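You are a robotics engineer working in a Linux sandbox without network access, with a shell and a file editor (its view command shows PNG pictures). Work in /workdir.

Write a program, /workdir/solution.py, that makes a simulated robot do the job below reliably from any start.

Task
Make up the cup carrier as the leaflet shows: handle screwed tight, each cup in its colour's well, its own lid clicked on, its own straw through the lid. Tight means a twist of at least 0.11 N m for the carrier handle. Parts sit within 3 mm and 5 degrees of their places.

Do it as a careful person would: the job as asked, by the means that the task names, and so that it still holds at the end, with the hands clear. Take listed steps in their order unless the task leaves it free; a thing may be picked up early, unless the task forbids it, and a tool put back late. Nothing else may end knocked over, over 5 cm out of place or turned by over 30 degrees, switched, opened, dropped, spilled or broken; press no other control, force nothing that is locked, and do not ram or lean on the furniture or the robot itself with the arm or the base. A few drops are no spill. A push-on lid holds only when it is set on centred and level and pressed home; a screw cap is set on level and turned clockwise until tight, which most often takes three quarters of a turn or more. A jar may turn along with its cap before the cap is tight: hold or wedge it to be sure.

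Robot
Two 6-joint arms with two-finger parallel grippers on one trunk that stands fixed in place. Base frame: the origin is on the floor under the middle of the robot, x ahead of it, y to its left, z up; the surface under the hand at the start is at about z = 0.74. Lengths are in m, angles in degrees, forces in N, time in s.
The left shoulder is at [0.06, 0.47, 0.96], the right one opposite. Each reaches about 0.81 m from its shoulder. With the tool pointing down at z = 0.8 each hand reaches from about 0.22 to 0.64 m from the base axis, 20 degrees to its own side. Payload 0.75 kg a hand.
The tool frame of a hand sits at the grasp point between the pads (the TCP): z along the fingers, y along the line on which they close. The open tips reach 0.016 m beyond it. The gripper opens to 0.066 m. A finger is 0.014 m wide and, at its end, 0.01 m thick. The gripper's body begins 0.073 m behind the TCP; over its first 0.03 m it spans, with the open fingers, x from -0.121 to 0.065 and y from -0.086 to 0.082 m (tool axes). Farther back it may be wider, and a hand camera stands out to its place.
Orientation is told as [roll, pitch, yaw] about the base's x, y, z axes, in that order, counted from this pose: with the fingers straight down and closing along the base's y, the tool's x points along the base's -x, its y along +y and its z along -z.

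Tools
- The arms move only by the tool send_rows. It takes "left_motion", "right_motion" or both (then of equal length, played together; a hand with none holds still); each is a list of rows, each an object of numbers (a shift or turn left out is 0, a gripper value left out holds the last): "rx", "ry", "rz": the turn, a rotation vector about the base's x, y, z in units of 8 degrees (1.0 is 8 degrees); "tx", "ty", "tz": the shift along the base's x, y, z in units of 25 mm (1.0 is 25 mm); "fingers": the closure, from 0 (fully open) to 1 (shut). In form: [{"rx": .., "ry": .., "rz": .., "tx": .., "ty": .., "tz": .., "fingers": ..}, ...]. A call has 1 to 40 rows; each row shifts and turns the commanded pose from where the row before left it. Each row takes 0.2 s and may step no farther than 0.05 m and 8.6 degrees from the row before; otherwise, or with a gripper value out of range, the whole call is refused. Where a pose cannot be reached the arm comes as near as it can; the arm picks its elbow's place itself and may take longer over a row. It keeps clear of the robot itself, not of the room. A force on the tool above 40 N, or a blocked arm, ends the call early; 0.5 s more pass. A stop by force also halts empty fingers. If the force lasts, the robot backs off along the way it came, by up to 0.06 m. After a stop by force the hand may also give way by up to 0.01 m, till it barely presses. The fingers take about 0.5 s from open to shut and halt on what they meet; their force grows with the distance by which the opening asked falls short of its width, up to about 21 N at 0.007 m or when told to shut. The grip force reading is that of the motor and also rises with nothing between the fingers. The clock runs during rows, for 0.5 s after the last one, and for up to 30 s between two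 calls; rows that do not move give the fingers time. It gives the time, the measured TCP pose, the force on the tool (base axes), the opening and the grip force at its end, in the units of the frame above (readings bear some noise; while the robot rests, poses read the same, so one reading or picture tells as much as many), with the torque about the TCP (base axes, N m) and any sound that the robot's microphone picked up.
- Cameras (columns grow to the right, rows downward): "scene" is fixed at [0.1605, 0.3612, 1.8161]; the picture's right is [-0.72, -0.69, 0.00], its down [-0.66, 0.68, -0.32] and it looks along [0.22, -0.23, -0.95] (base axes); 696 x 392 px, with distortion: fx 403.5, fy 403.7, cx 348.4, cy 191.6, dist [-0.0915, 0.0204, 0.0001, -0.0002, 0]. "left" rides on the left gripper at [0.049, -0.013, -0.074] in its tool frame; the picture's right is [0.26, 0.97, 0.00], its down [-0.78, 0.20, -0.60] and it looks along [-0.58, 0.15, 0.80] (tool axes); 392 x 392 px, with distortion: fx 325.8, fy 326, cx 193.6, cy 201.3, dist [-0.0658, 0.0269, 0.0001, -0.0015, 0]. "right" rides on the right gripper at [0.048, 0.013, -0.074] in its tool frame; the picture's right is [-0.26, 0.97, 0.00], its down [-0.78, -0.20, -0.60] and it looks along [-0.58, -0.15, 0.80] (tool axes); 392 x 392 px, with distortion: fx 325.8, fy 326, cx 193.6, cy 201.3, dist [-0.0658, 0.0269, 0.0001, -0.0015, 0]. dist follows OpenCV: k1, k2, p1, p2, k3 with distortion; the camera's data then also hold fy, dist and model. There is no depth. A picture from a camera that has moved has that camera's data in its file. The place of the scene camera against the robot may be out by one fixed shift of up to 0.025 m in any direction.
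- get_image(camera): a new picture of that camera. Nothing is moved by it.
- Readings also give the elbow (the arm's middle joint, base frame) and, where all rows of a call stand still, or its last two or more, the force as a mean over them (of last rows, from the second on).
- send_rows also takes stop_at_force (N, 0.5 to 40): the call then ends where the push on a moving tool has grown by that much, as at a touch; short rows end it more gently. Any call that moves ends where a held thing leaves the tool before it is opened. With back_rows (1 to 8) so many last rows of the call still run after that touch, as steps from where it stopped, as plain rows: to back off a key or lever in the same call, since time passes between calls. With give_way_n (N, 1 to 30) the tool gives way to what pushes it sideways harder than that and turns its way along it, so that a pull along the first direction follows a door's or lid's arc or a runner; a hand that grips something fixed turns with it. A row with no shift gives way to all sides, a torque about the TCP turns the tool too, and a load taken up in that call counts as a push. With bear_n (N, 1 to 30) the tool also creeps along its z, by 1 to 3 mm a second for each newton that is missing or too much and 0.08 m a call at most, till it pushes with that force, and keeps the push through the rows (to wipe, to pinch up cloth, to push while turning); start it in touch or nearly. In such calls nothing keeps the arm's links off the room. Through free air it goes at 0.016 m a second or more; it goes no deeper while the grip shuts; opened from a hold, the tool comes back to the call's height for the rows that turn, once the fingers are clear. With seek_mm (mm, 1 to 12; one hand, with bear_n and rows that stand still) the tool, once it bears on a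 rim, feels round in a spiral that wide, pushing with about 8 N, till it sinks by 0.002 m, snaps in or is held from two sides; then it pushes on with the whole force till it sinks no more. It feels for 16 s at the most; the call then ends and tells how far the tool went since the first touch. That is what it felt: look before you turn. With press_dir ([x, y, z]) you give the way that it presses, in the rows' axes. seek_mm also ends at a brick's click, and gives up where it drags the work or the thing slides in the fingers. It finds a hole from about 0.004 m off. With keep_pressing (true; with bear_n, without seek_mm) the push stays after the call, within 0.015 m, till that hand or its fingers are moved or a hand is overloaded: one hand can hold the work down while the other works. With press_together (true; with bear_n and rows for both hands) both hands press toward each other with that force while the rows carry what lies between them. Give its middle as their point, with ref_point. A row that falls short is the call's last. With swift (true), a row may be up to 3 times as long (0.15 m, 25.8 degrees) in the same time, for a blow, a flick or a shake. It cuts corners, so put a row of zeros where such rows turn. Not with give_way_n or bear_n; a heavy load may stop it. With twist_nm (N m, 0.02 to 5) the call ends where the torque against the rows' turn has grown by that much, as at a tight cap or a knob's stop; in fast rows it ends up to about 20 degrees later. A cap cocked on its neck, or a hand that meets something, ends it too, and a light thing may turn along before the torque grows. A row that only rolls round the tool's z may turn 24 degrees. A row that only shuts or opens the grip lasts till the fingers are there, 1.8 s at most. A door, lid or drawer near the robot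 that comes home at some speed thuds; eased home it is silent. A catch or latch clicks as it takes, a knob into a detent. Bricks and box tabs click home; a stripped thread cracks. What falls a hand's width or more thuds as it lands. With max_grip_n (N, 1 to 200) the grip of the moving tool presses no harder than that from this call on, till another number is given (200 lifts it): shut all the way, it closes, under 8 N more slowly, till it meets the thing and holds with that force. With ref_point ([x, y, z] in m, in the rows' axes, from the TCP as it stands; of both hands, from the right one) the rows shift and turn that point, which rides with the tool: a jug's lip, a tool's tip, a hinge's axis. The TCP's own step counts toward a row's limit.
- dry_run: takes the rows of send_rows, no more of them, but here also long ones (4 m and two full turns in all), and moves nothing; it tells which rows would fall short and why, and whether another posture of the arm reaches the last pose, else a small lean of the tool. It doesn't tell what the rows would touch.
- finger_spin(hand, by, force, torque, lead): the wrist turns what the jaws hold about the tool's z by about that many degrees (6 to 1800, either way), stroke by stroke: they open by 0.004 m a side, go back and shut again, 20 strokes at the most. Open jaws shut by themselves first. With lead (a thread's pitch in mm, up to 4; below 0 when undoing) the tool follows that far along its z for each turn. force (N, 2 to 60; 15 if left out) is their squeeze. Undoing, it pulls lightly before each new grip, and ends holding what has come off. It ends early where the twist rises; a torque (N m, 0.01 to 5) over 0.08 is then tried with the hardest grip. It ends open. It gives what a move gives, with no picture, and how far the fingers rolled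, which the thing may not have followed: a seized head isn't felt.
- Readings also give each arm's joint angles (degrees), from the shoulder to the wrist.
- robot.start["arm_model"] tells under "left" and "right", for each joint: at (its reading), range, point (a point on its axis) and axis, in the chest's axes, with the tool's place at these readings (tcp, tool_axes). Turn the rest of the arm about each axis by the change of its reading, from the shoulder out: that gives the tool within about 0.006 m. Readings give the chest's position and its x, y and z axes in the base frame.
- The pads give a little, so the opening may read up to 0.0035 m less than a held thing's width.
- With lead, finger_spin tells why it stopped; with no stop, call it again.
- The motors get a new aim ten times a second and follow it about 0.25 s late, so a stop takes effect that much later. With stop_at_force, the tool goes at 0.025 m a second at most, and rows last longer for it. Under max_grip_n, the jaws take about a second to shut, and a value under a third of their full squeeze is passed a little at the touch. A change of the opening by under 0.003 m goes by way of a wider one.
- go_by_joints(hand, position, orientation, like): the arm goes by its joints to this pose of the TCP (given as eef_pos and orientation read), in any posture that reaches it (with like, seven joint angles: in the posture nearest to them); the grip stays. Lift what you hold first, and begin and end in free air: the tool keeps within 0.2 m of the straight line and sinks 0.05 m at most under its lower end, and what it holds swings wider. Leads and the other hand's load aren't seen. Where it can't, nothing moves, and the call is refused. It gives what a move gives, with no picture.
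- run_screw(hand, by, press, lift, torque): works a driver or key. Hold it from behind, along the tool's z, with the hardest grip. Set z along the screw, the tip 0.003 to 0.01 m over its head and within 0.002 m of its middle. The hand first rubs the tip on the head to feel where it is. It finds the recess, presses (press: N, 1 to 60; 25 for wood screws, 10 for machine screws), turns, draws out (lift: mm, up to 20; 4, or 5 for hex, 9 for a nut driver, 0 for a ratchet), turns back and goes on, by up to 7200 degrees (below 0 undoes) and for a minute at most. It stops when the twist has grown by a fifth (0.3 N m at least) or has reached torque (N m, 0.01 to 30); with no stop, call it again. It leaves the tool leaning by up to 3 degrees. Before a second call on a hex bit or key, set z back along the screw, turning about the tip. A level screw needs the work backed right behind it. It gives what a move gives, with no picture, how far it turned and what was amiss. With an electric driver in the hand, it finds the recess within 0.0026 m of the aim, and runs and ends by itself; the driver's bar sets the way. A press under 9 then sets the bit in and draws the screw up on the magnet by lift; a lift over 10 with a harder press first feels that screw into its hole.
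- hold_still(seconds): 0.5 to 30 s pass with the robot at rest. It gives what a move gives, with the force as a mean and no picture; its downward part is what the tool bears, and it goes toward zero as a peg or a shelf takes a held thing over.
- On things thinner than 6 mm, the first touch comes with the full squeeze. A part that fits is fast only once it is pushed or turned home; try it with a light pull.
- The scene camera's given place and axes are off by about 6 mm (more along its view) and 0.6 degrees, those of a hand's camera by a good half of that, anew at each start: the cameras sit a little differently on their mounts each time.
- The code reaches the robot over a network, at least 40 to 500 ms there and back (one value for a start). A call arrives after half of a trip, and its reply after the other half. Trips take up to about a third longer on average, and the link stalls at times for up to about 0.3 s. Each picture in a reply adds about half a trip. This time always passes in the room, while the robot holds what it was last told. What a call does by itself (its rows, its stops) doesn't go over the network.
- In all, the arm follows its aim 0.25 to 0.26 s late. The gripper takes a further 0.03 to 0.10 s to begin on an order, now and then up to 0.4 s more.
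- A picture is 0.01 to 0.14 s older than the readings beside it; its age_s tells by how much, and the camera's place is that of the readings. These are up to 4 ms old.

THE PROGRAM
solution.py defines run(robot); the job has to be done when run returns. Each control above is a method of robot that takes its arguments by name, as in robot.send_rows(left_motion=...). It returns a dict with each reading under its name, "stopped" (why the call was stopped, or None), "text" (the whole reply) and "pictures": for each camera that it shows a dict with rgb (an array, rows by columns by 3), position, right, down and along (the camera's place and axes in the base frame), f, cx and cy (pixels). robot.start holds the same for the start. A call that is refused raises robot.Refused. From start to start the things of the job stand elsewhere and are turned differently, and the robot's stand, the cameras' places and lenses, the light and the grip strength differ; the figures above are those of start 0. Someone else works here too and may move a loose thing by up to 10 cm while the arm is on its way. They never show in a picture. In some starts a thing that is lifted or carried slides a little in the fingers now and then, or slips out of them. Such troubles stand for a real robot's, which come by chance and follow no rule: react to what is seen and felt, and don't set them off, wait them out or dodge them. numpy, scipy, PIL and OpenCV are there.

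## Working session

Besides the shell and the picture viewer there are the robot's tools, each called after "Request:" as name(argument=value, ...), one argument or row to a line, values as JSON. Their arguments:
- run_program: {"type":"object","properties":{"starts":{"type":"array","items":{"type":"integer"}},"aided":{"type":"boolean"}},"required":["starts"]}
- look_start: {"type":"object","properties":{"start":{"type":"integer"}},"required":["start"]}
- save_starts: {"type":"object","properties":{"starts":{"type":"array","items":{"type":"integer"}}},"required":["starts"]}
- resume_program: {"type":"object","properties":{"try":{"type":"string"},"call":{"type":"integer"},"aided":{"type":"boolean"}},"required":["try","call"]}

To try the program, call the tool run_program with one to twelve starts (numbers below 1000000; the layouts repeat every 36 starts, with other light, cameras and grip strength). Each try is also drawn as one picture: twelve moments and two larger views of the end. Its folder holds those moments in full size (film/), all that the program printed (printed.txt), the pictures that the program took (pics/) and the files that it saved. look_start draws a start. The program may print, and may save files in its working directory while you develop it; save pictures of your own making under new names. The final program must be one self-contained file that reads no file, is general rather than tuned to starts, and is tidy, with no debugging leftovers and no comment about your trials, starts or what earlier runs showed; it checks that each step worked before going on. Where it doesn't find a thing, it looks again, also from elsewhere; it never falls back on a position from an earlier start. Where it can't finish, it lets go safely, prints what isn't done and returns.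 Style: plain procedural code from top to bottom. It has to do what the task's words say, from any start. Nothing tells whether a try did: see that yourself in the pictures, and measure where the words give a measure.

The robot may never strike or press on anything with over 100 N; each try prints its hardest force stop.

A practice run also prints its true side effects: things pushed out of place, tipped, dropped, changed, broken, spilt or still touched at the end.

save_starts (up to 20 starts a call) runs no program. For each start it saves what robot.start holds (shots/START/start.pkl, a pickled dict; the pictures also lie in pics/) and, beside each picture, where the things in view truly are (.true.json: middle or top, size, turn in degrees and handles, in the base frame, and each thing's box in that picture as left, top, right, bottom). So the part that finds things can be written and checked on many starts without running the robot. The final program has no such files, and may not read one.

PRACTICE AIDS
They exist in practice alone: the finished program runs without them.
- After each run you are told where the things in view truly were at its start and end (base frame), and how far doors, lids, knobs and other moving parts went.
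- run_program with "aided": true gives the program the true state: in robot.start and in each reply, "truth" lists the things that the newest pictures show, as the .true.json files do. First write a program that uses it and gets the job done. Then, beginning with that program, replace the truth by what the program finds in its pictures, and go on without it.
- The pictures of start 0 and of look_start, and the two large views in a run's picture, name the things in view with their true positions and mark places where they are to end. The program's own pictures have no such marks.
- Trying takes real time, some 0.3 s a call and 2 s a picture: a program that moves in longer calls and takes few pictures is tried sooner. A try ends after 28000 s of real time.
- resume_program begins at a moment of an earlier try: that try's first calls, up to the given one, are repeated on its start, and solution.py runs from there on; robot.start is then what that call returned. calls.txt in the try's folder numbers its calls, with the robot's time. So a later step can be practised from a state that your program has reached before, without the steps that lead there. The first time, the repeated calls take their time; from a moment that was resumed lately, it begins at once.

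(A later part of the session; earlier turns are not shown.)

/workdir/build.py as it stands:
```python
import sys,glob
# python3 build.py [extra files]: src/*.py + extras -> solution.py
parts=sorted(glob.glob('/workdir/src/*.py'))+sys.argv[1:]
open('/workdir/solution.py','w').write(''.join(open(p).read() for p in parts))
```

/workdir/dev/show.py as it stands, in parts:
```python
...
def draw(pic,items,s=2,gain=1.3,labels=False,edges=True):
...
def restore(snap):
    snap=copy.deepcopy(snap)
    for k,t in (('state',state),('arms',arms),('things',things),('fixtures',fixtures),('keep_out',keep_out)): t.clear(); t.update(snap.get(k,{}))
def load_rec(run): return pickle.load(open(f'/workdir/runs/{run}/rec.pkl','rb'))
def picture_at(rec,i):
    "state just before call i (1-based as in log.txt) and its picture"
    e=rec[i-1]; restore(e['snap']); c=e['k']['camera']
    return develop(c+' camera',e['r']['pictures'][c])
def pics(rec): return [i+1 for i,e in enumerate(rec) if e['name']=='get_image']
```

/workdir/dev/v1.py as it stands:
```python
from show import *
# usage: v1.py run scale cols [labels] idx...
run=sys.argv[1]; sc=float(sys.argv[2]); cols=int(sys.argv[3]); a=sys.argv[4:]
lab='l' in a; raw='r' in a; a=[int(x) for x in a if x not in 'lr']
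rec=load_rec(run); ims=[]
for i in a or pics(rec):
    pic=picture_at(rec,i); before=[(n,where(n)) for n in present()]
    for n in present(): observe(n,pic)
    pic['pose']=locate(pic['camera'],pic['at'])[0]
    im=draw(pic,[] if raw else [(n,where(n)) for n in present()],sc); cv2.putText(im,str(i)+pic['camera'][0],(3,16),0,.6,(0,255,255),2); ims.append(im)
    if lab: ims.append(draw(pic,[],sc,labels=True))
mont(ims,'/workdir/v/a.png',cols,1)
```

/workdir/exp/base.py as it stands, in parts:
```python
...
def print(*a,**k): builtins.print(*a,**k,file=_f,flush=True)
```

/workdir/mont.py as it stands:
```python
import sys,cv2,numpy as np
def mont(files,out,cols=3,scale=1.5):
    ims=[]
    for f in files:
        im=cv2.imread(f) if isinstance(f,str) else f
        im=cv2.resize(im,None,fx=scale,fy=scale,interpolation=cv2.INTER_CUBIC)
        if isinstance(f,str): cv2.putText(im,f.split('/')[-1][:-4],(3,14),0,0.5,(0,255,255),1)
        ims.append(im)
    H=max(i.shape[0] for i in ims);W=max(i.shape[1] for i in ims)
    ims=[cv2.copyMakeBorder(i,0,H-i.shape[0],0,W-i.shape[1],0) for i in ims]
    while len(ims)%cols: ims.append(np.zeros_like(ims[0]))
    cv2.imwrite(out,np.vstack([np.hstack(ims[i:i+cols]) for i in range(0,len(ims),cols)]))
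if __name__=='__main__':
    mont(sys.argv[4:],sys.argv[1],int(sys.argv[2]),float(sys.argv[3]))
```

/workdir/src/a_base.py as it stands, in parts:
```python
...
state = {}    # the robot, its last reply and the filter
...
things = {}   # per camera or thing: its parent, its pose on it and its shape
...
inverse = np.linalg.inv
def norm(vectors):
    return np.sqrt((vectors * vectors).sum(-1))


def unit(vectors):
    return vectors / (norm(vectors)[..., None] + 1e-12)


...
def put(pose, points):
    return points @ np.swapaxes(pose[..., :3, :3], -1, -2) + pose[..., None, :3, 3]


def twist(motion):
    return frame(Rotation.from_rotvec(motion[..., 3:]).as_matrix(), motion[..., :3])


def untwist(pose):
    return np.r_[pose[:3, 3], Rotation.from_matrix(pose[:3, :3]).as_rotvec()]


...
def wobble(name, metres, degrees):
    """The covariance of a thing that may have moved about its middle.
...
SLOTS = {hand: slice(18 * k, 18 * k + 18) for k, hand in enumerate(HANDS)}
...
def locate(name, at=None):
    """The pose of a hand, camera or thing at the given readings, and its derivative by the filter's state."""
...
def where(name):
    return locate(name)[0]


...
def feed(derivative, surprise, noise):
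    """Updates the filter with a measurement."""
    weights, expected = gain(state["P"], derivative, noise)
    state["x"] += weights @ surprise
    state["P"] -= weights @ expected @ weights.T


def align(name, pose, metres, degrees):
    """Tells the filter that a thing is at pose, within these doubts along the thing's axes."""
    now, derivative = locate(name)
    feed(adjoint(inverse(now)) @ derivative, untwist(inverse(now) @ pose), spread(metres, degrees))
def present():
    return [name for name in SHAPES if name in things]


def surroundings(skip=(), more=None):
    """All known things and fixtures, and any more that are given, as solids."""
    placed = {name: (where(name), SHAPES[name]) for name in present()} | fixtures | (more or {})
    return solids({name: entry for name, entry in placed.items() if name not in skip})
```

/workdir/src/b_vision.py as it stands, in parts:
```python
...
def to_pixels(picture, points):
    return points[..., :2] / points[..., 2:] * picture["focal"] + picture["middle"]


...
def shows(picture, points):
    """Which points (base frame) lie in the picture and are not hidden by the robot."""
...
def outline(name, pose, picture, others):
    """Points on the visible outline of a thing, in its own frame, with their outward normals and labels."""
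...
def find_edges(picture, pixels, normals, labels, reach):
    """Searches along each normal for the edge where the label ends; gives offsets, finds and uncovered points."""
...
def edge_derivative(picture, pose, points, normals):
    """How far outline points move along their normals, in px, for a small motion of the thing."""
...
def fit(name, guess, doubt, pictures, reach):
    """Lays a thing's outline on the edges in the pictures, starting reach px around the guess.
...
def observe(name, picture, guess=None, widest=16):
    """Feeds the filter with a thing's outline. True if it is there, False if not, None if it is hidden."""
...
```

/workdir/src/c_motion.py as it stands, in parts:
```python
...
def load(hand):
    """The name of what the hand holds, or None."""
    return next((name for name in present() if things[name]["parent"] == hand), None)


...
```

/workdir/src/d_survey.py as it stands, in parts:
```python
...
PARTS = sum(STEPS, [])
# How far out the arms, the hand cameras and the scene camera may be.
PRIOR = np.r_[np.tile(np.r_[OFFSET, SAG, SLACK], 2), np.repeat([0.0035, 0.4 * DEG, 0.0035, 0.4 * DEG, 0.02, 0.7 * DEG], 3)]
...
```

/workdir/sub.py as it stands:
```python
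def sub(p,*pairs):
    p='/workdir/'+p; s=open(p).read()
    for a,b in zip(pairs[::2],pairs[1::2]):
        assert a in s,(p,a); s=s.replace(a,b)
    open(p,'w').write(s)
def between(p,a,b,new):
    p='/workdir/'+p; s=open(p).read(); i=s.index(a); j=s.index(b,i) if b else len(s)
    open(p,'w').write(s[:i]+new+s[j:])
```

```bash
cd /workdir; cat > dev/calls.py <<'E'
import sys,pickle
rec=pickle.load(open('/workdir/runs/%s/rec.pkl'%sys.argv[1],'rb')); h=sys.argv[2]
for a in sys.argv[3:]:
    lo,hi=(map(int,a.split('-')) if '-' in a else (int(a),int(a)))
    for i in range(lo,hi+1):
        e=rec[i-1]; r=e['r']
        if h+'_eef_pos' in r: print(i,e['name'][:4],len(e['k'].get(h+'_motion',[])),r['time_s'],r[h+'_eef_pos'],r[h+'_orientation'],'gap %.1f'%(r[h+'_finger_gap']*1e3),r[h+'_grasp_force'],r[h+'_contact_force'],r[h+'_torque'],r.get('heard') or '','STOP' if r['stopped'] else '')
E
python3 dev/calls.py 023_start0 left 150-153 166-169 190-192 215-216 243-244 283-284 327-328; grep "^\[\(183\|207\|233\|261\|299\) .*\(carrier None\|handle carrier\)" runs/023_start0/log.txt | cut -c1-150
```

```text
150 send 2 471.2 [0.3769, 0.1387, 0.9426] [0.7, 1.2, 84.7] gap 29.1 20.7 [5.1, -4.5, 1.3] [0.28, 0.38, -0.03]  
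151 send 40 480.4 [0.3753, 0.1338, 0.9417] [-1.3, -0.3, -110.0] gap 29.1 21.2 [8.9, -6.8, 3.2] [0.0, -0.15, 0.07]  
152 send 19 485.1 [0.3732, 0.1364, 0.9413] [0.5, -1.0, 176.0] gap 29.1 21.1 [-0.4, 0.3, 0.2] [-0.39, -0.34, 0.21]  
153 send 1 486.3 [0.3728, 0.1367, 0.9413] [0.4, -1.1, 176.1] gap 29.1 21.1 [0.4, 0.3, -2.9] [-0.34, -0.2, -0.02]  
166 send 7 517.9 [0.3754, 0.1385, 0.9424] [0.8, 1.1, 84.9] gap 55.9 0.1 [0.6, -0.6, -0.6] [0.02, -0.02, -0.01]  
167 send 2 519.5 [0.3755, 0.1385, 0.9425] [0.8, 1.1, 84.9] gap 29.1 20.6 [-1.3, 0.1, -0.9] [0.02, 0.04, 0.05]  
168 send 40 525.7 [0.3823, 0.138, 0.9391] [-1.1, 1.1, -22.6] gap 0.2 16.4 [3.4, -1.2, 0.3] [0.09, 0.16, 0.0]  STOP
169 send 2 527.5 [0.38, 0.1369, 0.9391] [-1.2, 1.3, -22.6] gap 55.7 0.0 [1.0, -1.7, 0.9] [0.09, 0.13, -0.03]  
190 send 4 599.3 [0.3606, 0.1402, 0.9381] [1.5, 0.4, 113.6] gap 55.7 0.0 [-0.8, 0.4, -0.8] [0.07, 0.07, 0.0]  
191 send 2 601.0 [0.3606, 0.1404, 0.9383] [1.5, 0.4, 113.6] gap 29.4 20.7 [1.6, -1.4, 0.2] [0.03, 0.15, 0.0]  
192 send 40 609.8 [0.3698, 0.1436, 0.9364] [-1.1, 0.4, -66.4] gap 0.1 16.7 [-3.3, 4.5, -1.2] [-0.22, -0.1, 0.04]  STOP
215 send 2 679.9 [0.3846, 0.1314, 0.9388] [0.4, 1.3, 74.0] gap 29.2 21.0 [3.6, -3.1, -0.4] [-0.01, 0.09, -0.01]  
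216 send 40 686.1 [0.381, 0.1179, 0.9377] [-2.1, 0.5, -41.6] gap 0.1 16.4 [-0.7, 0.9, -0.9] [-0.01, 0.08, 0.02]  STOP
243 send 40 782.0 [0.3677, 0.1214, 0.9394] [-0.8, -0.9, -135.0] gap 29.1 20.6 [6.9, -7.0, 0.9] [-0.26, -0.33, 0.26]  
244 send 13 785.1 [0.3606, 0.1224, 0.9407] [0.0, -1.6, 178.8] gap 0.2 15.9 [-5.9, 5.2, -2.0] [-0.15, -0.11, 0.03]  STOP
283 send 2 932.2 [0.3797, 0.133, 0.939] [1.2, 1.2, 97.9] gap 31.2 21.1 [3.4, -4.1, 0.5] [-0.08, 0.04, -0.04]  
284 send 40 939.0 [0.3802, 0.1247, 0.9381] [-1.5, 0.9, -33.0] gap 0.2 15.1 [-3.6, 3.8, -1.6] [0.1, 0.11, -0.03]  STOP
327 send 2 1087.9 [0.3679, 0.1291, 0.9403] [-0.6, 1.1, 22.4] gap 29.1 21.2 [2.3, -2.3, 0.0] [-0.27, -0.18, 0.01]  
328 send 40 1094.3 [0.3565, 0.118, 0.9388] [-1.9, -1.4, -96.2] gap 0.0 15.3 [-1.6, 0.1, -2.2] [-0.11, -0.12, -0.02]  STOP
[183 544s]    carrier None [366.2 138.1 763.5] err [3.2 0.1 0.5] tilt 0.2/0 yaw -113.0 age 0
[183 544s]    handle carrier [367.8 138.8 855.7] err [4.8 0.8 1.7] tilt 0.4/0 yaw 1.0 age 0
[207 606s]    carrier None [388.5 129.5 764.2] err [3.5 0.5 1.2] tilt 0.1/0 yaw -156.0 age 0
[207 606s]    handle carrier [388.  129.5 856.7] err [3.  0.5 2.7] tilt 0.4/0 yaw -39.0 age 0
[233 672s]    carrier None [374.4 123.3 764.2] err [3.4 0.3 1.2] tilt 0.3/0 yaw -168.0 age 0
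[233 672s]    handle carrier [373.7 123.4 857.3] err [2.7 0.4 3.3] tilt 0.4/0 yaw -55.0 age 0
[261 743s]    carrier None [384.4 129.4 763.8] err [ 3.4 -1.6  0.8] tilt 0.2/0 yaw 171.0 age 0
[261 743s]    handle carrier [383.7 131.5 857.8] err [2.7 0.5 3.8] tilt 0.3/0 yaw -74.0 age 0
[299 838s]    carrier None [374.6 131.6 764.3] err [6.6 2.6 1.3] tilt 0.3/0 yaw 155.0 age 0
[299 838s]    handle carrier [370.2 129.5 857.2] err [2.2 0.5 3.2] tilt 0.4/0 yaw -91.0 age 0
```

```bash
cd /workdir; grep "==\|HEARD\|ARMPRESS" runs/023_start9/log.txt | grep -v plan_stroke | sed 's/handle in carrier/h/; s/ age.*//; s/ in / /' | cut -c1-150 | head -120
```

```text
[88 288s] == survey missing ['red straw']
[88 288s] == plan_step 0 handle
[96 310s] == close_on right handle h181 t-45 gap 30.9 q [ 26.  43.  61.  30.  37. 136.]
[106 339s] == line_up h: [-0.4  0.7 39. ] tilt 0.2 q [ 40.  28.  81.  41.  37. 120.]
[107 341s] == lower 5.5: 15.1 h: [-5.1  3.3 28.6] tilt 1.1
[108 344s] == lower 2.5: 14.9 h: [-6.3  3.6 28.4] tilt 1.4
[109 346s] == lower 24.5: 21.6 h: [ 1.7  0.4 35.1] tilt 0.3
[119 381s] == line_up h: [-0.6  0.3 36.9] tilt 0.4 q [ 40.  28.  83.  44.  36. 118.]
[120 384s] == lower 5.5: 6.8 h: [-0.5  0.2 20.3] tilt 0.2
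[122 388s] == press 6.7 h: [ 0.6 -0.1 20.2] tilt 0.1
[129 404s] == SETBACK install the handle does not sit right
[142 449s] == look_again missing [] done 0
[142 450s] == plan_step 0 handle
[161 502s] == line_up h: [-3.7 -0.6 36.7] tilt 1.7 q [-56.  35.  66.  25.  45. 138.]
[162 505s] == lower 5.5: 16.1 h: [ 3.9  4.6 29.6] tilt 1.1
[163 507s] == lower 2.5: 15.9 h: [ 5.6  7.2 29.4] tilt 1.6
[164 509s] == lower 24.5: 24.7 h: [-0.8 -1.3 38.2] tilt 0.3
[174 532s] == line_up h: [-0.7 -1.6 38. ] tilt 0.3 q [-56.  33.  69.  27.  42. 137.]
[175 534s] == lower 5.5: 7.2 h: [ 1.5 -0.8 20.7] tilt 0.4
[177 537s] == press 5.6 h: [ 0.8 -3.6 19.1] tilt 0.8
[184 549s] == SETBACK install the handle does not sit right
[197 585s] == look_again missing [] done 1
[209 609s] == stroke along 4 total 101 h: [-0.   0.  19.7] tilt 0.3 | [464.9 -18.3 763.7] err [ 5.9 -1.3  0.7] tilt 0.2/0 yaw -92.0
[223 639s] == stroke along -0 total 221 h: [-0.3 -0.4 17.9] tilt 0.2 | [465.1 -18.4 763. ] err [ 6.1 -1.4  0. ] tilt 0.3/0 yaw -92.0
[235 662s] == stroke along -0 total 311 h: [ 0.  -0.1 17.8] tilt 0.3 | [465.  -18.1 763.3] err [ 6.  -1.1  0.3] tilt 0.3/0 yaw -92.0
[248 687s] == stroke along 0 total 416 h: [-0.1 -0.1 17.3] tilt 0.3 | [465.1 -18.  763.2] err [ 6.1 -1.   0.2] tilt 0.3/0 yaw -92.0
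[261 712s] == stroke along -0 total 521 h: [-0.3  0.1 16.9] tilt 0.3 | [465.1 -18.1 762.9] err [ 6.1 -1.1 -0.1] tilt 0.3/0 yaw -92.0
[273 738s] == stroke along -0 total 642 h: [-0.5 -0.2 16.6] tilt 0.2 | [465.2 -18.4 763.1] err [ 6.2 -1.4  0.1] tilt 0.3/0 yaw -92.0
[287 763s] == stroke along -0 total 732 h: [-1.   0.  16.3] tilt 0.4 | [465.  -18.1 763.2] err [ 6.  -1.1  0.2] tilt 0.3/0 yaw -92.0
[299 788s] == stroke along 0 total 852 h: [-0.5 -0.3 15.4] tilt 0.2 | [465.  -18.4 763.1] err [ 6.  -1.4  0.1] tilt 0.4/0 yaw -92.0
[312 812s] == stroke along -0 total 942 h: [-1.   0.3 15.7] tilt 0.5 | [464.9 -18.1 763.3] err [ 5.9 -1.1  0.3] tilt 0.3/0 yaw -92.0
[324 835s] == stroke along -0 total 1032 h: [-1.5  0.4 15.4] tilt 0.6 | [464.8 -18.1 763.2] err [ 5.8 -1.1  0.2] tilt 0.3/0 yaw -92.0
[336 858s] == stroke along 4 total 1133 h: [-1.1  0.3 15.1] tilt 0.5 | [462.8 -17.5 763.2] err [ 5.8 -1.5  0.2] tilt 0.3/0 yaw -97.0
[348 883s] == stroke along 7 total 1216 h: [ 0.8  0.3 14.8] tilt 0.3 | [461.4 -20.8 763.2] err [ 7.4 -0.8  0.2] tilt 0.4/0 yaw -104.0
[361 907s] == stroke along 5 total 1301 h: [-1.3  0.  15. ] tilt 0.5 | [457.2 -20.9 763.3] err [ 6.2 -1.9  0.3] tilt 0.3/0 yaw -109.0
[373 931s] == stroke along 11 total 1379 h: [-0.9  0.2 14.8] tilt 0.4 | [449.3 -23.2 763.4] err [-1.7 -4.2  0.4] tilt 0.3/0 yaw -109.0
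[385 957s] == stroke along 17 total 1468 h: [-1.4 -1.7 13.6] tilt 0.5 | [445.6 -25.4 763.5] err [ 8.6 -4.4  0.5] tilt 0.5/0 yaw -137.0
[398 981s] == stroke along 7 total 1551 h: [-3.2 -1.3 13.5] tilt 0.6 | [440.9 -23.8 763.9] err [ 6.9 -0.8  0.9] tilt 0.8/0 yaw -143.0
[410 1003s] == stroke along 8 total 1634 h: [-0.4 -1.6 13.3] tilt 0.7 | [435.4 -28.4 764.3] err [ 4.4 -6.4  1.3] tilt 0.7/0 yaw -149.0
[422 1030s] == stroke along 8 total 1761 h: [-1.6 -0.1 13. ] tilt 0.5 | [432.7 -26.8 764.4] err [ 1.7 -4.8  1.4] tilt 0.4/0 yaw -149.0
[434 1058s] == stroke along 20 total 1875 h: [-2.6 -2.9 13.5] tilt 0.5 | [423.4 -27.5 764.4] err [-1.6 -8.5  1.4] tilt 0.5/0 yaw -156.0
[439 1072s] == plan_step 0 green cup
[447 1091s] == close_on left green cup h110 t-30 gap 50.4 q [-36.  35.  81.  19.  38. 143.]
[453 1112s] == SETBACK line_up the carrier has moved
[462 1142s] == look_again missing [] done 1
[466 1155s] == SETBACK line_up the carrier has moved
[474 1188s] == look_again missing [] done 1
[482 1213s] == put_down [583.5  22.6 800.1] err [5.5 1.6 1.1] tilt 0.4/0 yaw 102.0
[482 1214s] == plan_step 0 red cup
[485 1223s] == SETBACK close_on the red cup is not where it was
[498 1260s] == look_again missing [] done 1
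[498 1261s] == plan_step 0 green cup
[507 1279s] == close_on left green cup h111 t-45 gap 50.8 q [-43.  50.  61.  20.  26. 154.]
[519 1318s] == line_up green cup carrier: [ 55.1 -34.9  54.3] tilt 0.5 q [-48.  23. 100. 124. -30.  80.]
[520 1321s] == lower 23.5: 21.8 green cup carrier: [ 54.8 -34.2  35.3] tilt 0.4
[521 1323s] == lower 0.0: 1.1 green cup carrier: [ 53.4 -31.8  14.6] tilt 0.2
[529 1340s] == install DONE green cup carrier: [ 53.4 -31.   13.9] tilt 0.3 | [364.8  10.1 814.2] err [ 5.8 -0.9  1.2] tilt 0.4/0 yaw 49.0
[529 1341s] == plan_step 0 red cup
[533 1356s] == SETBACK close_on the red cup is not where it was
[545 1391s] == look_again missing [] done 2
[545 1392s] == plan_step 0 red cup
[548 1398s] == SETBACK close_on the red cup is not where it was
[560 1427s] == look_again missing [] done 2
[560 1427s] == plan_step 0 red cup
[563 1434s] == SETBACK close_on the red cup is not where it was
[575 1463s] == look_again missing [] done 2
[575 1464s] == plan_step 0 red cup
[582 1478s] == close_on left red cup h87 t75 gap 48.0 q [  5.  27. 115. -23.  36. -84.]
[595 1523s] == line_up red cup carrier: [-55.8 -31.   57.6] tilt 0.3 q [-32.  43.  90.  73. -54. -46.]
[596 1525s] == lower 23.5: 29.0 red cup carrier: [-57.  -29.8  42.5] tilt 0.9
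[597 1527s] == lower 20.5: 29.2 red cup carrier: [-58.1 -28.8  42.7] tilt 1.3
[598 1530s] == lower 42.5: 43.8 red cup carrier: [-55.6 -30.8  57.3] tilt 0.2
[608 1559s] == line_up red cup carrier: [-54.8 -37.5  57. ] tilt 2.4 q [-32.  42.  90.  77. -53. -49.]
[609 1562s] == lower 23.5: 28.8 red cup carrier: [-55.7 -29.4  42.3] tilt 0.6
[610 1564s] == lower 20.5: 28.8 red cup carrier: [-55.8 -28.5  42.3] tilt 1.1
[611 1567s] == lower 42.5: 44.5 red cup carrier: [-56.8 -29.8  58. ] tilt 0.5
[621 1597s] == line_up red cup carrier: [-53.4 -37.9  53.6] tilt 2.2 q [-32.  43.  92.  72. -54. -44.]
[622 1600s] == lower 23.5: 28.7 red cup carrier: [-56.2 -29.9  42.2] tilt 0.5
[623 1602s] == lower 20.5: 28.6 red cup carrier: [-57.1 -28.1  42.1] tilt 1.2
[624 1604s] == lower 42.5: 43.0 red cup carrier: [-55.3 -30.9  56.5] tilt 0.1
[633 1628s] == line_up red cup carrier: [-52.8 -39.9  51.7] tilt 1.8 q [-32.  42.  92.  72. -55. -43.]
[634 1631s] == lower 23.5: 27.2 red cup carrier: [-55.1 -30.   40.7] tilt 0.4
[635 1633s] == lower 0.0: -0.2 red cup carrier: [-52.9 -30.6  13.3] tilt 0.2
[643 1646s] == install DONE red cup carrier: [-53.2 -33.8  10.8] tilt 0.3 | [469.2  28.  810.5] err [ 3.2  5.  -2.5] tilt 0.2/0 yaw 61.0
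[643 1648s] == plan_step 120 blue cup
[665 1707s] == SETBACK stroke the carrier is not where it should be
[678 1750s] == look_again missing [] done 3
[678 1751s] == plan_step 80 blue cup
[690 1778s] == stroke along 2 total 1948 h: [ 0.4  0.3 15. ] tilt 0.1 | [447.4 -28.4 764. ] err [ 5.4 -0.4  1. ] tilt 0.3/0 yaw 162.0
[703 1804s] == stroke along -0 total 2026 h: [-0.1 -2.3 14.4] tilt 0.4 | [446.7 -29.8 764.1] err [ 5.7 -0.8  1.1] tilt 0.2/0 yaw 161.0
[715 1829s] == stroke along 9 total 2092 h: [ 0.1 -1.3 14.3] tilt 0.0 | [439.5 -29.6 764.2] err [-1.5 -0.6  1.2] tilt 0.3/0 yaw 161.0
[727 1854s] == stroke along 1 total 2160 h: [-0.1  0.  14. ] tilt 0.4 | [438.8 -30.  764.3] err [4.8 0.  1.3] tilt 0.4/0 yaw 150.0
[739 1878s] == stroke along 2 total 2225 h: [-0.2  1.3 14.3] tilt 0.5 | [437.2 -30.8 764. ] err [ 5.2 -0.8  1. ] tilt 0.6/0 yaw 147.0
[751 1900s] == stroke along 0 total 2285 h: [-0.4  0.1 14.1] tilt 0.3 | [437.3 -32.1 764.1] err [ 5.3 -0.1  1.1] tilt 0.5/0 yaw 146.0
[763 1921s] == stroke along 3 total 2347 h: [ 0.1 -1.2 13.9] tilt 0.2 | [436.6 -34.6 764.4] err [ 5.6 -0.6  1.4] tilt 0.6/0 yaw 143.0
[775 1947s] == stroke along 1 total 2407 h: [ 0.5 -2.1 13.8] tilt 0.3 | [435.6 -34.6 764.1] err [ 5.6 -0.6  1.1] tilt 0.6/0 yaw 141.0
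[783 1964s] == close_on left blue cup h111 t-45 gap 50.3 q [-37.  34.  92.  58.  59.  66.]
[794 1995s] == line_up blue cup carrier: [-1.1 62.7 58.9] tilt 0.2 q [-68.  42.  65.  46.  45. 110.]
[795 1998s] == lower 23.5: 24.8 blue cup carrier: [-1.4 62.7 38.3] tilt 0.1
[796 2001s] == lower 0.0: 1.2 blue cup carrier: [-0.4 63.7 14.7] tilt 0.3
[804 2014s] == install DONE blue cup carrier: [-0.8 64.3 14.6] tilt 1.0 | [396.4 -83.6 815.3] err [ 4.4 -1.6  2.3] tilt 1.3/0 yaw -100.0
[804 2015s] == plan_step 0 blue lid
[814 2037s] == close_on right blue lid h24 t-20 gap 19.8 q [ 34.  28. 112.  -5.  58. -10.]
[823 2068s] == line_up blue lid blue cup: [ -0.9   0.3 127.2] tilt 0.1 q [ 45.  24.  88.  14.  53. 138.]
[824 2070s] == lower 1.0: 6.5 blue lid blue cup: [ -0.1   2.7 118.2] tilt 0.6
[825 2073s] == lower -2.0: 6.0 blue lid blue cup: [ -0.3   3.4 117.7] tilt 0.8
[827 2079s] == press 5.7 blue lid blue cup: [  2.    1.3 117.4] tilt 1.5
[828 2081s] == lower 16.3: 16.3 blue lid blue cup: [ -0.7   0.6 128. ] tilt 0.2
[835 2098s] == line_up blue lid blue cup: [ -0.5  -0.2 128.5] tilt 0.2 q [ 43.  22.  91.  20.  50. 132.]
[836 2101s] HEARD snap
[836 2101s] == lower 1.0: 1.8 blue lid blue cup: [  2.2   1.  113.5] tilt 0.3
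[838 2106s] == press 1.4 blue lid blue cup: [  2.   -0.7 113.1] tilt 1.7
[845 2121s] == install DONE blue lid blue cup: [  1.7  -0.1 112. ] tilt 2.5 | [396.5 -80.8 877.6] err [5.5 0.2 1.6] tilt 0.8/0 yaw -32.0
[845 2123s] == plan_step 0 green lid
[857 2147s] == close_on right green lid h24 t-40 gap 20.4 q [ 49.  30. 119. -82.  30. -54.]
[867 2177s] == line_up green lid green cup: [ -0.9   0.1 129.4] tilt 0.1 q [  63.   35.   76.  -37.   45. -117.]
[868 2179s] == lower 1.0: 2.6 green lid green cup: [ -1.5  -0.3 114.3] tilt 0.3
[869 2182s] HEARD snap
[870 2184s] == press 0.0 green lid green cup: [  1.2   3.2 111.7] tilt 1.9
[877 2196s] == install DONE green lid green cup: [  0.2   2.3 111.8] tilt 0.5 | [412.8  24.2 877.8] err [4.8 1.2 1.8] tilt 1.1/0 yaw -10.0
```

```bash
cd /workdir; python3 build.py; f=runs/023_start9/log.txt; show(){ awk -F'[][ ]' -v a=$1 -v b=$2 '$2>=a && $2<=b' $f | grep -v "  move\|fingers" | sed 's/ tilt.*yaw/ yaw/' | cut -c1-150; }; show 434 439 | grep "carrier\|=="; show 450 453 | grep "carrier\|=="; show 455 466 | grep "carrier\|==" | grep -v "^\[462.*None\| handle carrier"; echo; show 592 608 | grep "red cup\|carrier"; cd dev; python3 v1.py 023_start9 1 4 485 531 533 548 594 591 593 452
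```

```text
[434 1058s]     obs scene carrier True 0.87/85 [423.4 -27.5 764.4] err [-1.6 -8.5  1.4] yaw -156.0 age 7
[434 1058s] == stroke along 20 total 1875 handle in carrier: [-2.6 -2.9 13.5] yaw -156.0 age 7
[439 1072s] == plan_step 0 green cup
[451 1104s]     obs left  carrier True 0.93/165 [412.1 -28.2 764.7] err [ -2.9 -14.2   1.7] yaw -174.0 age 0
[453 1112s]     obs right carrier True 0.83/202 [400.1 -18.8 764.5] err [-14.9  -4.8   1.5] yaw -174.0 age 0
[453 1112s] == SETBACK in line_up the carrier has moved
[462 1140s]     obs right carrier True 0.82/255 [398.9   1.7 764.5] err [-16.1  15.7   1.5] yaw -174.0 age 0
[462 1140s]     obs right carrier False 0.08/209 [398.9   1.7 764.5] err [-16.1  15.7   1.5] yaw -174.0 age 0
[462 1140s]     obs scene carrier False 0.08/64 [398.9   1.7 764.5] err [-16.1  15.7   1.5] yaw -174.0 age 0
[462 1142s] == look_again missing [] done 1
[464 1148s]     obs left  carrier True 0.72/190 [421.1 -14.8 763.6] err [ 6.1 -0.8  0.6] yaw -174.0 age 0
[466 1155s]     obs right carrier True 0.90/155 [421.  -14.7 763.5] err [ 6.  -0.7  0.5] yaw -174.0 age 0
[466 1155s] == SETBACK in line_up the carrier has moved

[595 1523s]     obs left  red cup True 0.87/147 [470.6  20.6 856.7] err [ 5.6  5.6 -2.3] yaw 61.0 age 0
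[595 1523s] == line_up red cup in carrier: [-55.8 -31.   57.6] tilt 0.3 q [-32.  43.  90.  73. -54. -46.]
[596 1525s] == lower 23.5: 29.0 red cup in carrier: [-57.  -29.8  42.5] tilt 0.9
[597 1527s] == lower 20.5: 29.2 red cup in carrier: [-58.1 -28.8  42.7] tilt 1.3
[598 1530s] == lower 42.5: 43.8 red cup in carrier: [-55.6 -30.8  57.3] tilt 0.2
[599 1531s]     obs left  red cup True 0.88/147 [470.4  20.3 856.4] err [ 5.4  5.3 -2.6] yaw 62.0 age 0
[601 1539s]     obs right carrier True 0.91/210 [419.  -15.3 763.8] err [ 4.  -1.3  0.8] yaw -174.0 age 0
[603 1550s]     obs right carrier True 0.88/242 [419.4 -15.4 764.2] err [ 4.4 -1.4  1.2] yaw -174.0 age 0
[603 1550s]     obs right red cup True 0.85/60 [472.3  15.9 858.7] err [ 6.3  1.9 -2.3] yaw 61.0 age 0
[608 1559s]     obs left  red cup True 0.87/147 [470.9  26.5 856.6] err [ 4.9  5.5 -2.4] yaw 61.0 age 0
[608 1559s] == line_up red cup in carrier: [-54.8 -37.5  57. ] tilt 2.4 q [-32.  42.  90.  77. -53. -49.]Traceback (most recent call last):
  File "/workdir/dev/v1.py", line 7, in <module>
    pic=picture_at(rec,i); before=[(n,where(n)) for n in present()]
  File "/workdir/dev/show.py", line 29, in picture_at
    e=rec[i-1]; restore(e['snap']); c=e['k']['camera']
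                        ~^^^^^^^^
KeyError: 'snap'
```

View /workdir/v/a.png

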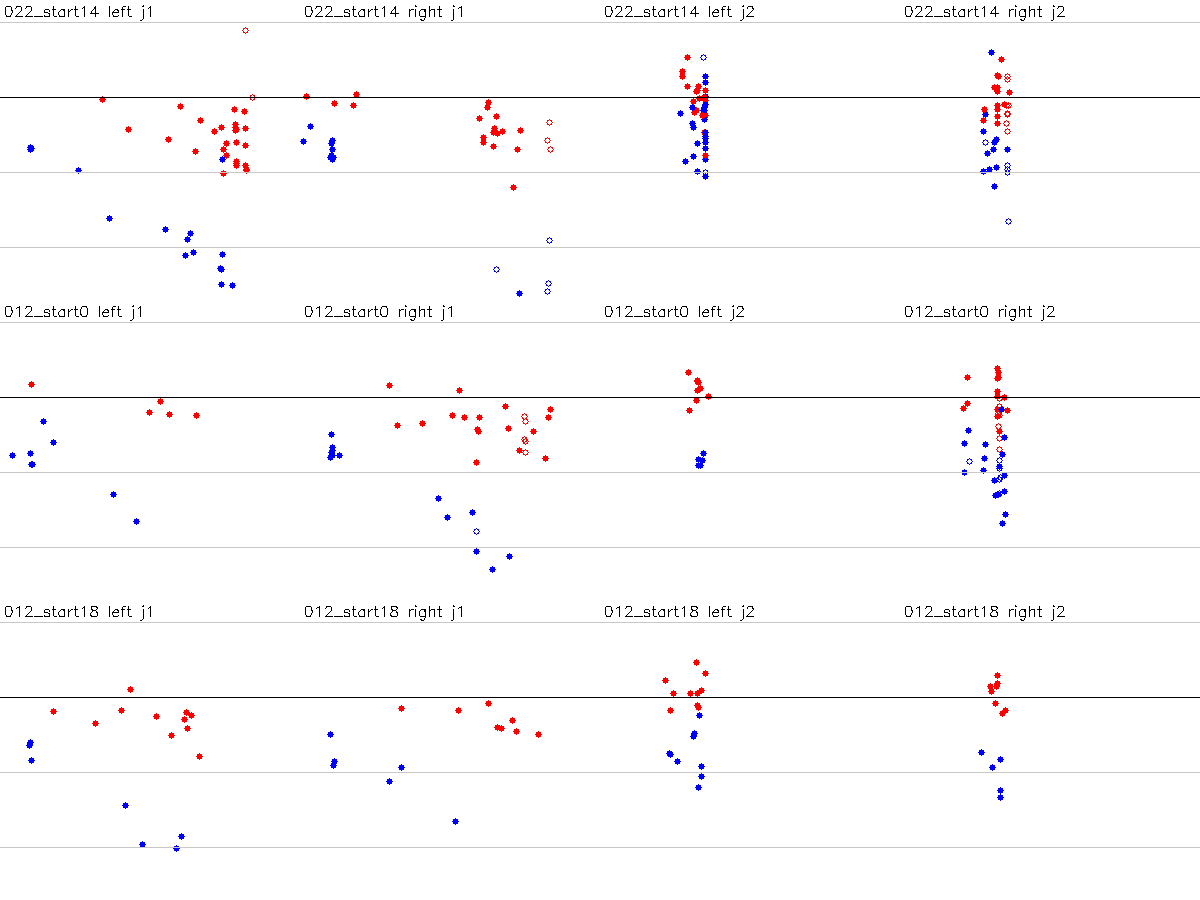

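```bash
cd /workdir; python3 - <<'E'
from sub import *
sub('src/a_base.py','''    state["P"] -= weights @ expected @ weights.T

''','''    state["P"] -= weights @ expected @ weights.T
    for name in present():    # the state holds only small motions
        things[name]["base"] = things[name]["base"] @ twist(state["x"][SLOTS[name]])
        state["x"][SLOTS[name]] = 0

''')
sub('dev/v1.py','for i in a or pics(rec):','for i in [max(j for j in pics(rec) if j<=k) for k in a] or pics(rec):')
E
python3 build.py; cd dev; python3 v1.py 023_start9 1 4 485 531 533 548 595 591 603 608; cd ..; f=runs/023_start9/log.txt; awk -F'[][ ]' '($2>=482 && $2<=485)||($2>=530 && $2<=533)||($2>=546&&$2<=548)||($2>=576&&$2<=594)' $f | grep "obs.*red cup" | sed 's/ age.*//' | cut -c1-150
```

```text
[485 1223s]     obs left  red cup False 0.41/142 [458.8 438.6 768.2] err [-1.2 12.6  5.2] tilt 88.0/88 yaw -159.0
[533 1356s]     obs left  red cup False 0.44/143 [463.7 429.5 764.6] err [3.7 3.5 1.6] tilt 88.0/88 yaw -159.0
[548 1398s]     obs left  red cup False 0.43/143 [458.8 438.8 767.9] err [-1.2 12.8  4.9] tilt 88.1/88 yaw -159.0
[578 1472s]     obs left  red cup True 0.92/121 [464.3 426.2 768.6] err [4.3 0.2 5.6] tilt 89.2/88 yaw -159.0
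[580 1475s]     obs left  red cup True 0.96/136 [464.3 426.1 768.3] err [4.3 0.1 5.3] tilt 89.0/88 yaw -159.0
[584 1482s]     obs left  red cup True 0.94/115 [463.4 425.8 797.2] err [ 3.4 -0.2  4.2] tilt 89.6/88 yaw -159.0
[586 1493s]     obs left  red cup True 0.88/146 [473.8  22.  860.9] err [ 5.8  6.  -2.1] tilt 0.6/2 yaw 62.0
[590 1514s]     obs right red cup False 0.31/84 [474.9  21.8 862.6] err [ 5.9  5.8 -2.4] tilt 0.7/2 yaw 61.0
```

View /workdir/v/a.png

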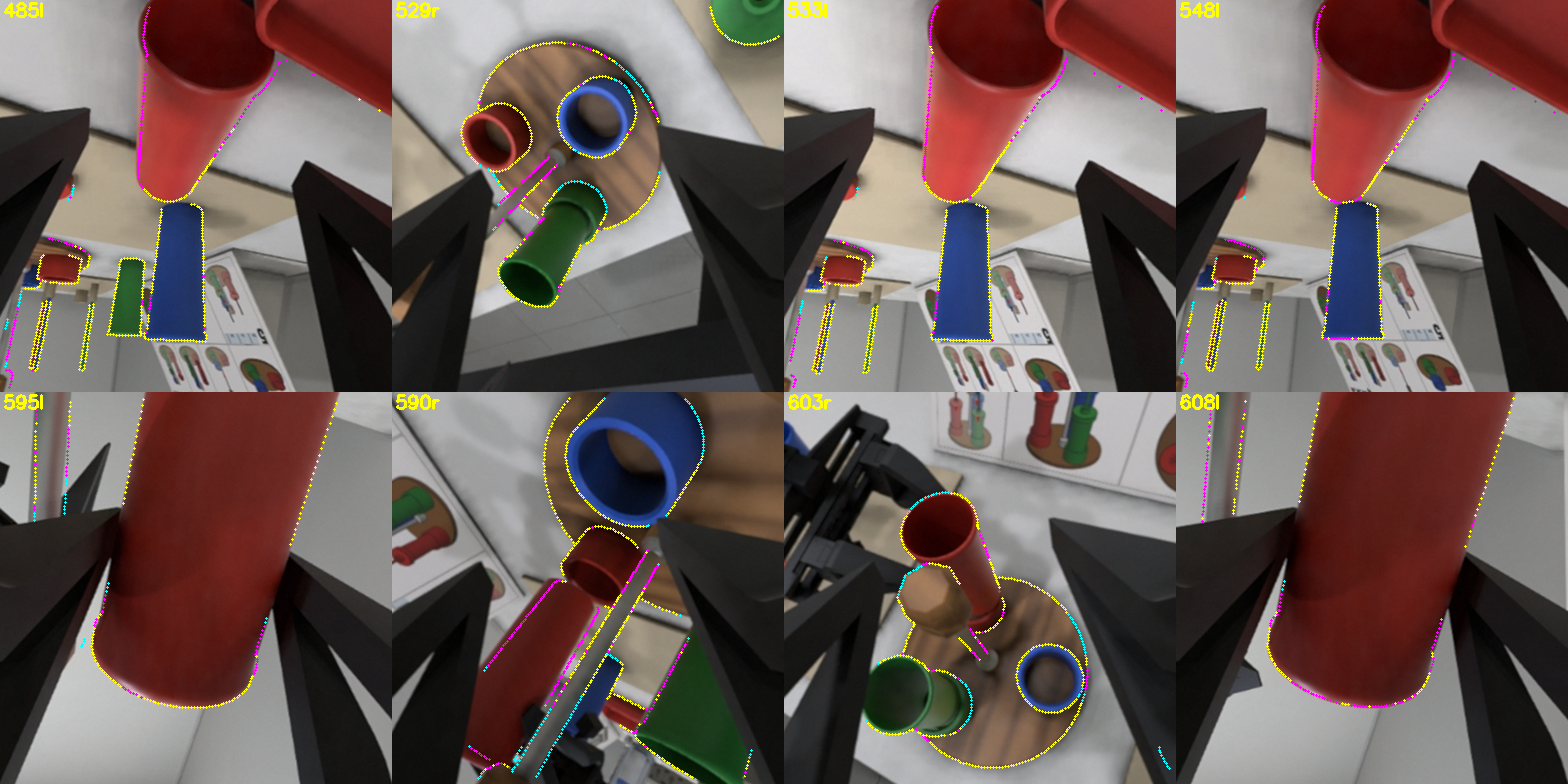

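```bash
cd /workdir/dev; cat > t41.py <<'E'
from show import *
import collections
rec=load_rec(sys.argv[1]); lo,hi=int(sys.argv[2]),int(sys.argv[3])
P=[]
for i in pics(rec):
    if lo<=i<=hi:
        p=picture_at(rec,i)
        if p['camera']=='scene camera': continue
        if i<90: restore(rec[max(j for j in pics(rec) if j<95)-1]['snap'])
        else:
            for n in present(): observe(n,p)
        p['pose']=locate(p['camera'],p['at'])[0]; P.append(p)
restore(rec[max(j for j in pics(rec) if j<95)-1]['snap'])
for name in sys.argv[4:]:
    near=[p for p in P if norm(p['pose'][:3,3]-where(name)[:3,3])<.4 and shows(p,where(name)[None,:3,3])[0]]
    T=fit(name,where(name),wobble(name,.003,2),near,5)['pose']
    rows=[]
    for p in near:
        pts,nr,lb=outline(name,T,p,surroundings([name]))
        if len(pts)<20: continue
        seen=put(inverse(p['pose'])@T,pts); off,found,bare=find_edges(p,to_pixels(p,seen),nr,lb,4)
        J=edge_derivative(p,T,pts,nr); radial=(J[:,:2]*unit(pts[:,:2])).sum(1)/norm(J[:,:3])
        rows+=[(z,o*s/p['focal'][0],r) for z,o,s,f,r in zip(pts[:,2],off,seen[:,2],found,radial) if f]
    a=np.array(rows); print(name,len(near))
    edges=np.array([-1,.2,5,20,40,60,80,95,105,110,112.9,117.8,119] if 'cup' in name else [-1,.2,5,10.8,11.2,21.8,23])/1e3
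    for l,h in zip(edges,edges[1:]):
        k=(a[:,0]>l)&(a[:,0]<=h)
        print('  %.0f-%.0f'%(l*1e3,h*1e3),*['%s n%d %.2f'%(t,m.sum(),np.median(a[m,1])*1e3) for t,m in(('side',k&(a[:,2]>.85)),('end',k&(a[:,2]<.6))) if m.sum()>8],end=' |')
    print()
E
python3 t41.py 023_start9 0 440 "red cup" "green cup" "blue cup" "blue lid" "green lid"; cat > t42.py <<'E'
from show import *
rec=load_rec('023_start9'); ims=[]
for i,n in ((533,'red cup'),(580,'red cup'),(781,'blue cup')):
    i=max(j for j in pics(rec) if j<=i); p=picture_at(rec,i); r=fit(n,where(n),wobble(n,.005,4),[p],10); print(r['share'],r['seen'],untwist(inverse(where(n))@r['pose']).round(4))
    ims.append(draw(p,[(n,r['pose'])],2,1.8))
mont(ims,'/workdir/v/a.png',3,.8)
E
python3 t42.py
```

```text
red cup 0
0.4788732394366197 142.0 [-0.0002 -0.0005 -0.001   0.009  -0.0093 -0.0541]
0.9424460431654677 139.0 [ 0.0001 -0.0006 -0.0005 -0.0033  0.0039  0.0956]
0.8757763975155279 161.0 [ 0.002   0.001   0.      0.0106 -0.0293 -0.0167]Traceback (most recent call last):
  File "/workdir/dev/t41.py", line 27, in <module>
    k=(a[:,0]>l)&(a[:,0]<=h)
       ~^^^^^
IndexError: too many indices for array: array is 1-dimensional, but 2 were indexed
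```

View /workdir/v/a.png

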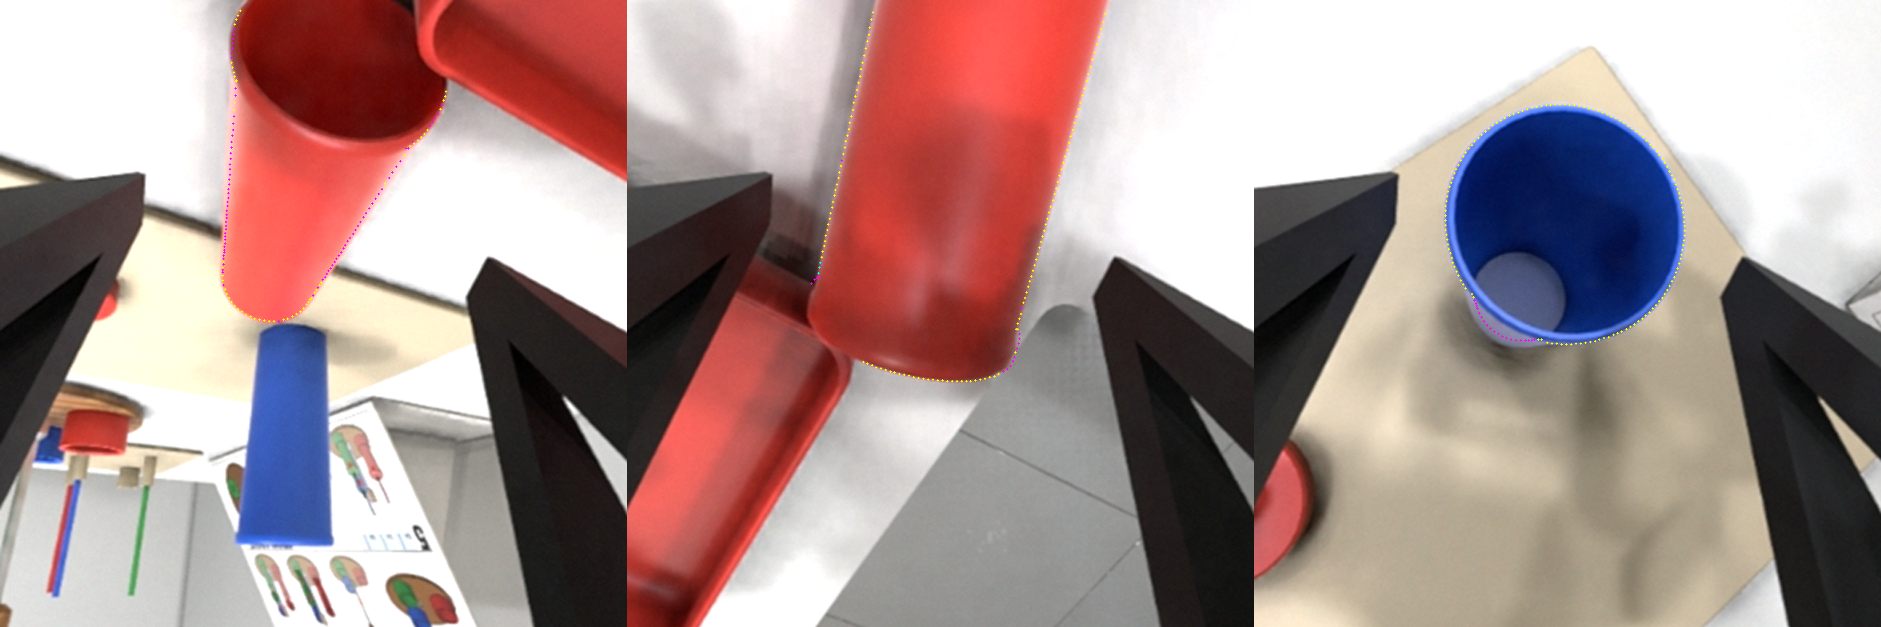

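```bash
cd /workdir/dev; sed -i 's/<\.4 and/<.6 and/' t41.py; python3 t41.py 023_start9 0 440 "red cup" "green cup" "blue cup" "blue lid" "green lid"
```

```text
red cup 44
  -1-0 side n142 -0.30 end n70 -0.29 |  0-5 side n43 -0.02 |  5-20 side n147 0.07 |  20-40 side n186 -0.05 |  40-60 side n148 -0.15 |  60-80 side n146 0.02 |  80-95 side n97 0.11 |  95-105 side n60 0.08 |  105-110 side n33 0.38 |  110-113 side n16 0.54 |  113-118 side n358 1.01 |  118-119 side n298 -1.97 end n59 -0.30 |
green cup 63
  -1-0 side n347 0.15 end n12 -1.10 |  0-5 side n129 0.21 |  5-20 side n383 0.22 |  20-40 side n501 0.17 |  40-60 side n445 0.13 |  60-80 side n457 0.05 |  80-95 side n288 0.04 |  95-105 side n183 0.21 |  105-110 side n75 0.10 |  110-113 |  113-118 side n242 -0.61 |  118-119 side n145 -0.69 end n291 0.01 |
blue cup 49
  -1-0 side n114 0.13 end n66 -0.43 |  0-5 side n54 0.05 |  5-20 side n165 0.08 |  20-40 side n230 0.04 |  40-60 side n217 -0.11 |  60-80 side n280 -0.10 |  80-95 side n213 0.19 |  95-105 side n138 0.50 |  105-110 side n66 0.28 |  110-113 side n11 0.19 |  113-118 side n158 -0.43 |  118-119 side n109 -0.39 end n329 -0.08 |
blue lid 13
  -1-0 side n156 -0.80 |  0-5 side n16 -0.73 |  5-11 side n15 -0.52 |  11-11 side n174 -0.62 end n20 -0.96 |  11-22 |  22-23 |
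green lid 32
  -1-0 side n425 -0.60 end n9 0.14 |  0-5 side n41 -0.53 |  5-11 side n49 -0.16 |  11-11 side n416 -0.11 end n25 -0.64 |  11-22 |  22-23 end n10 0.06 |
```

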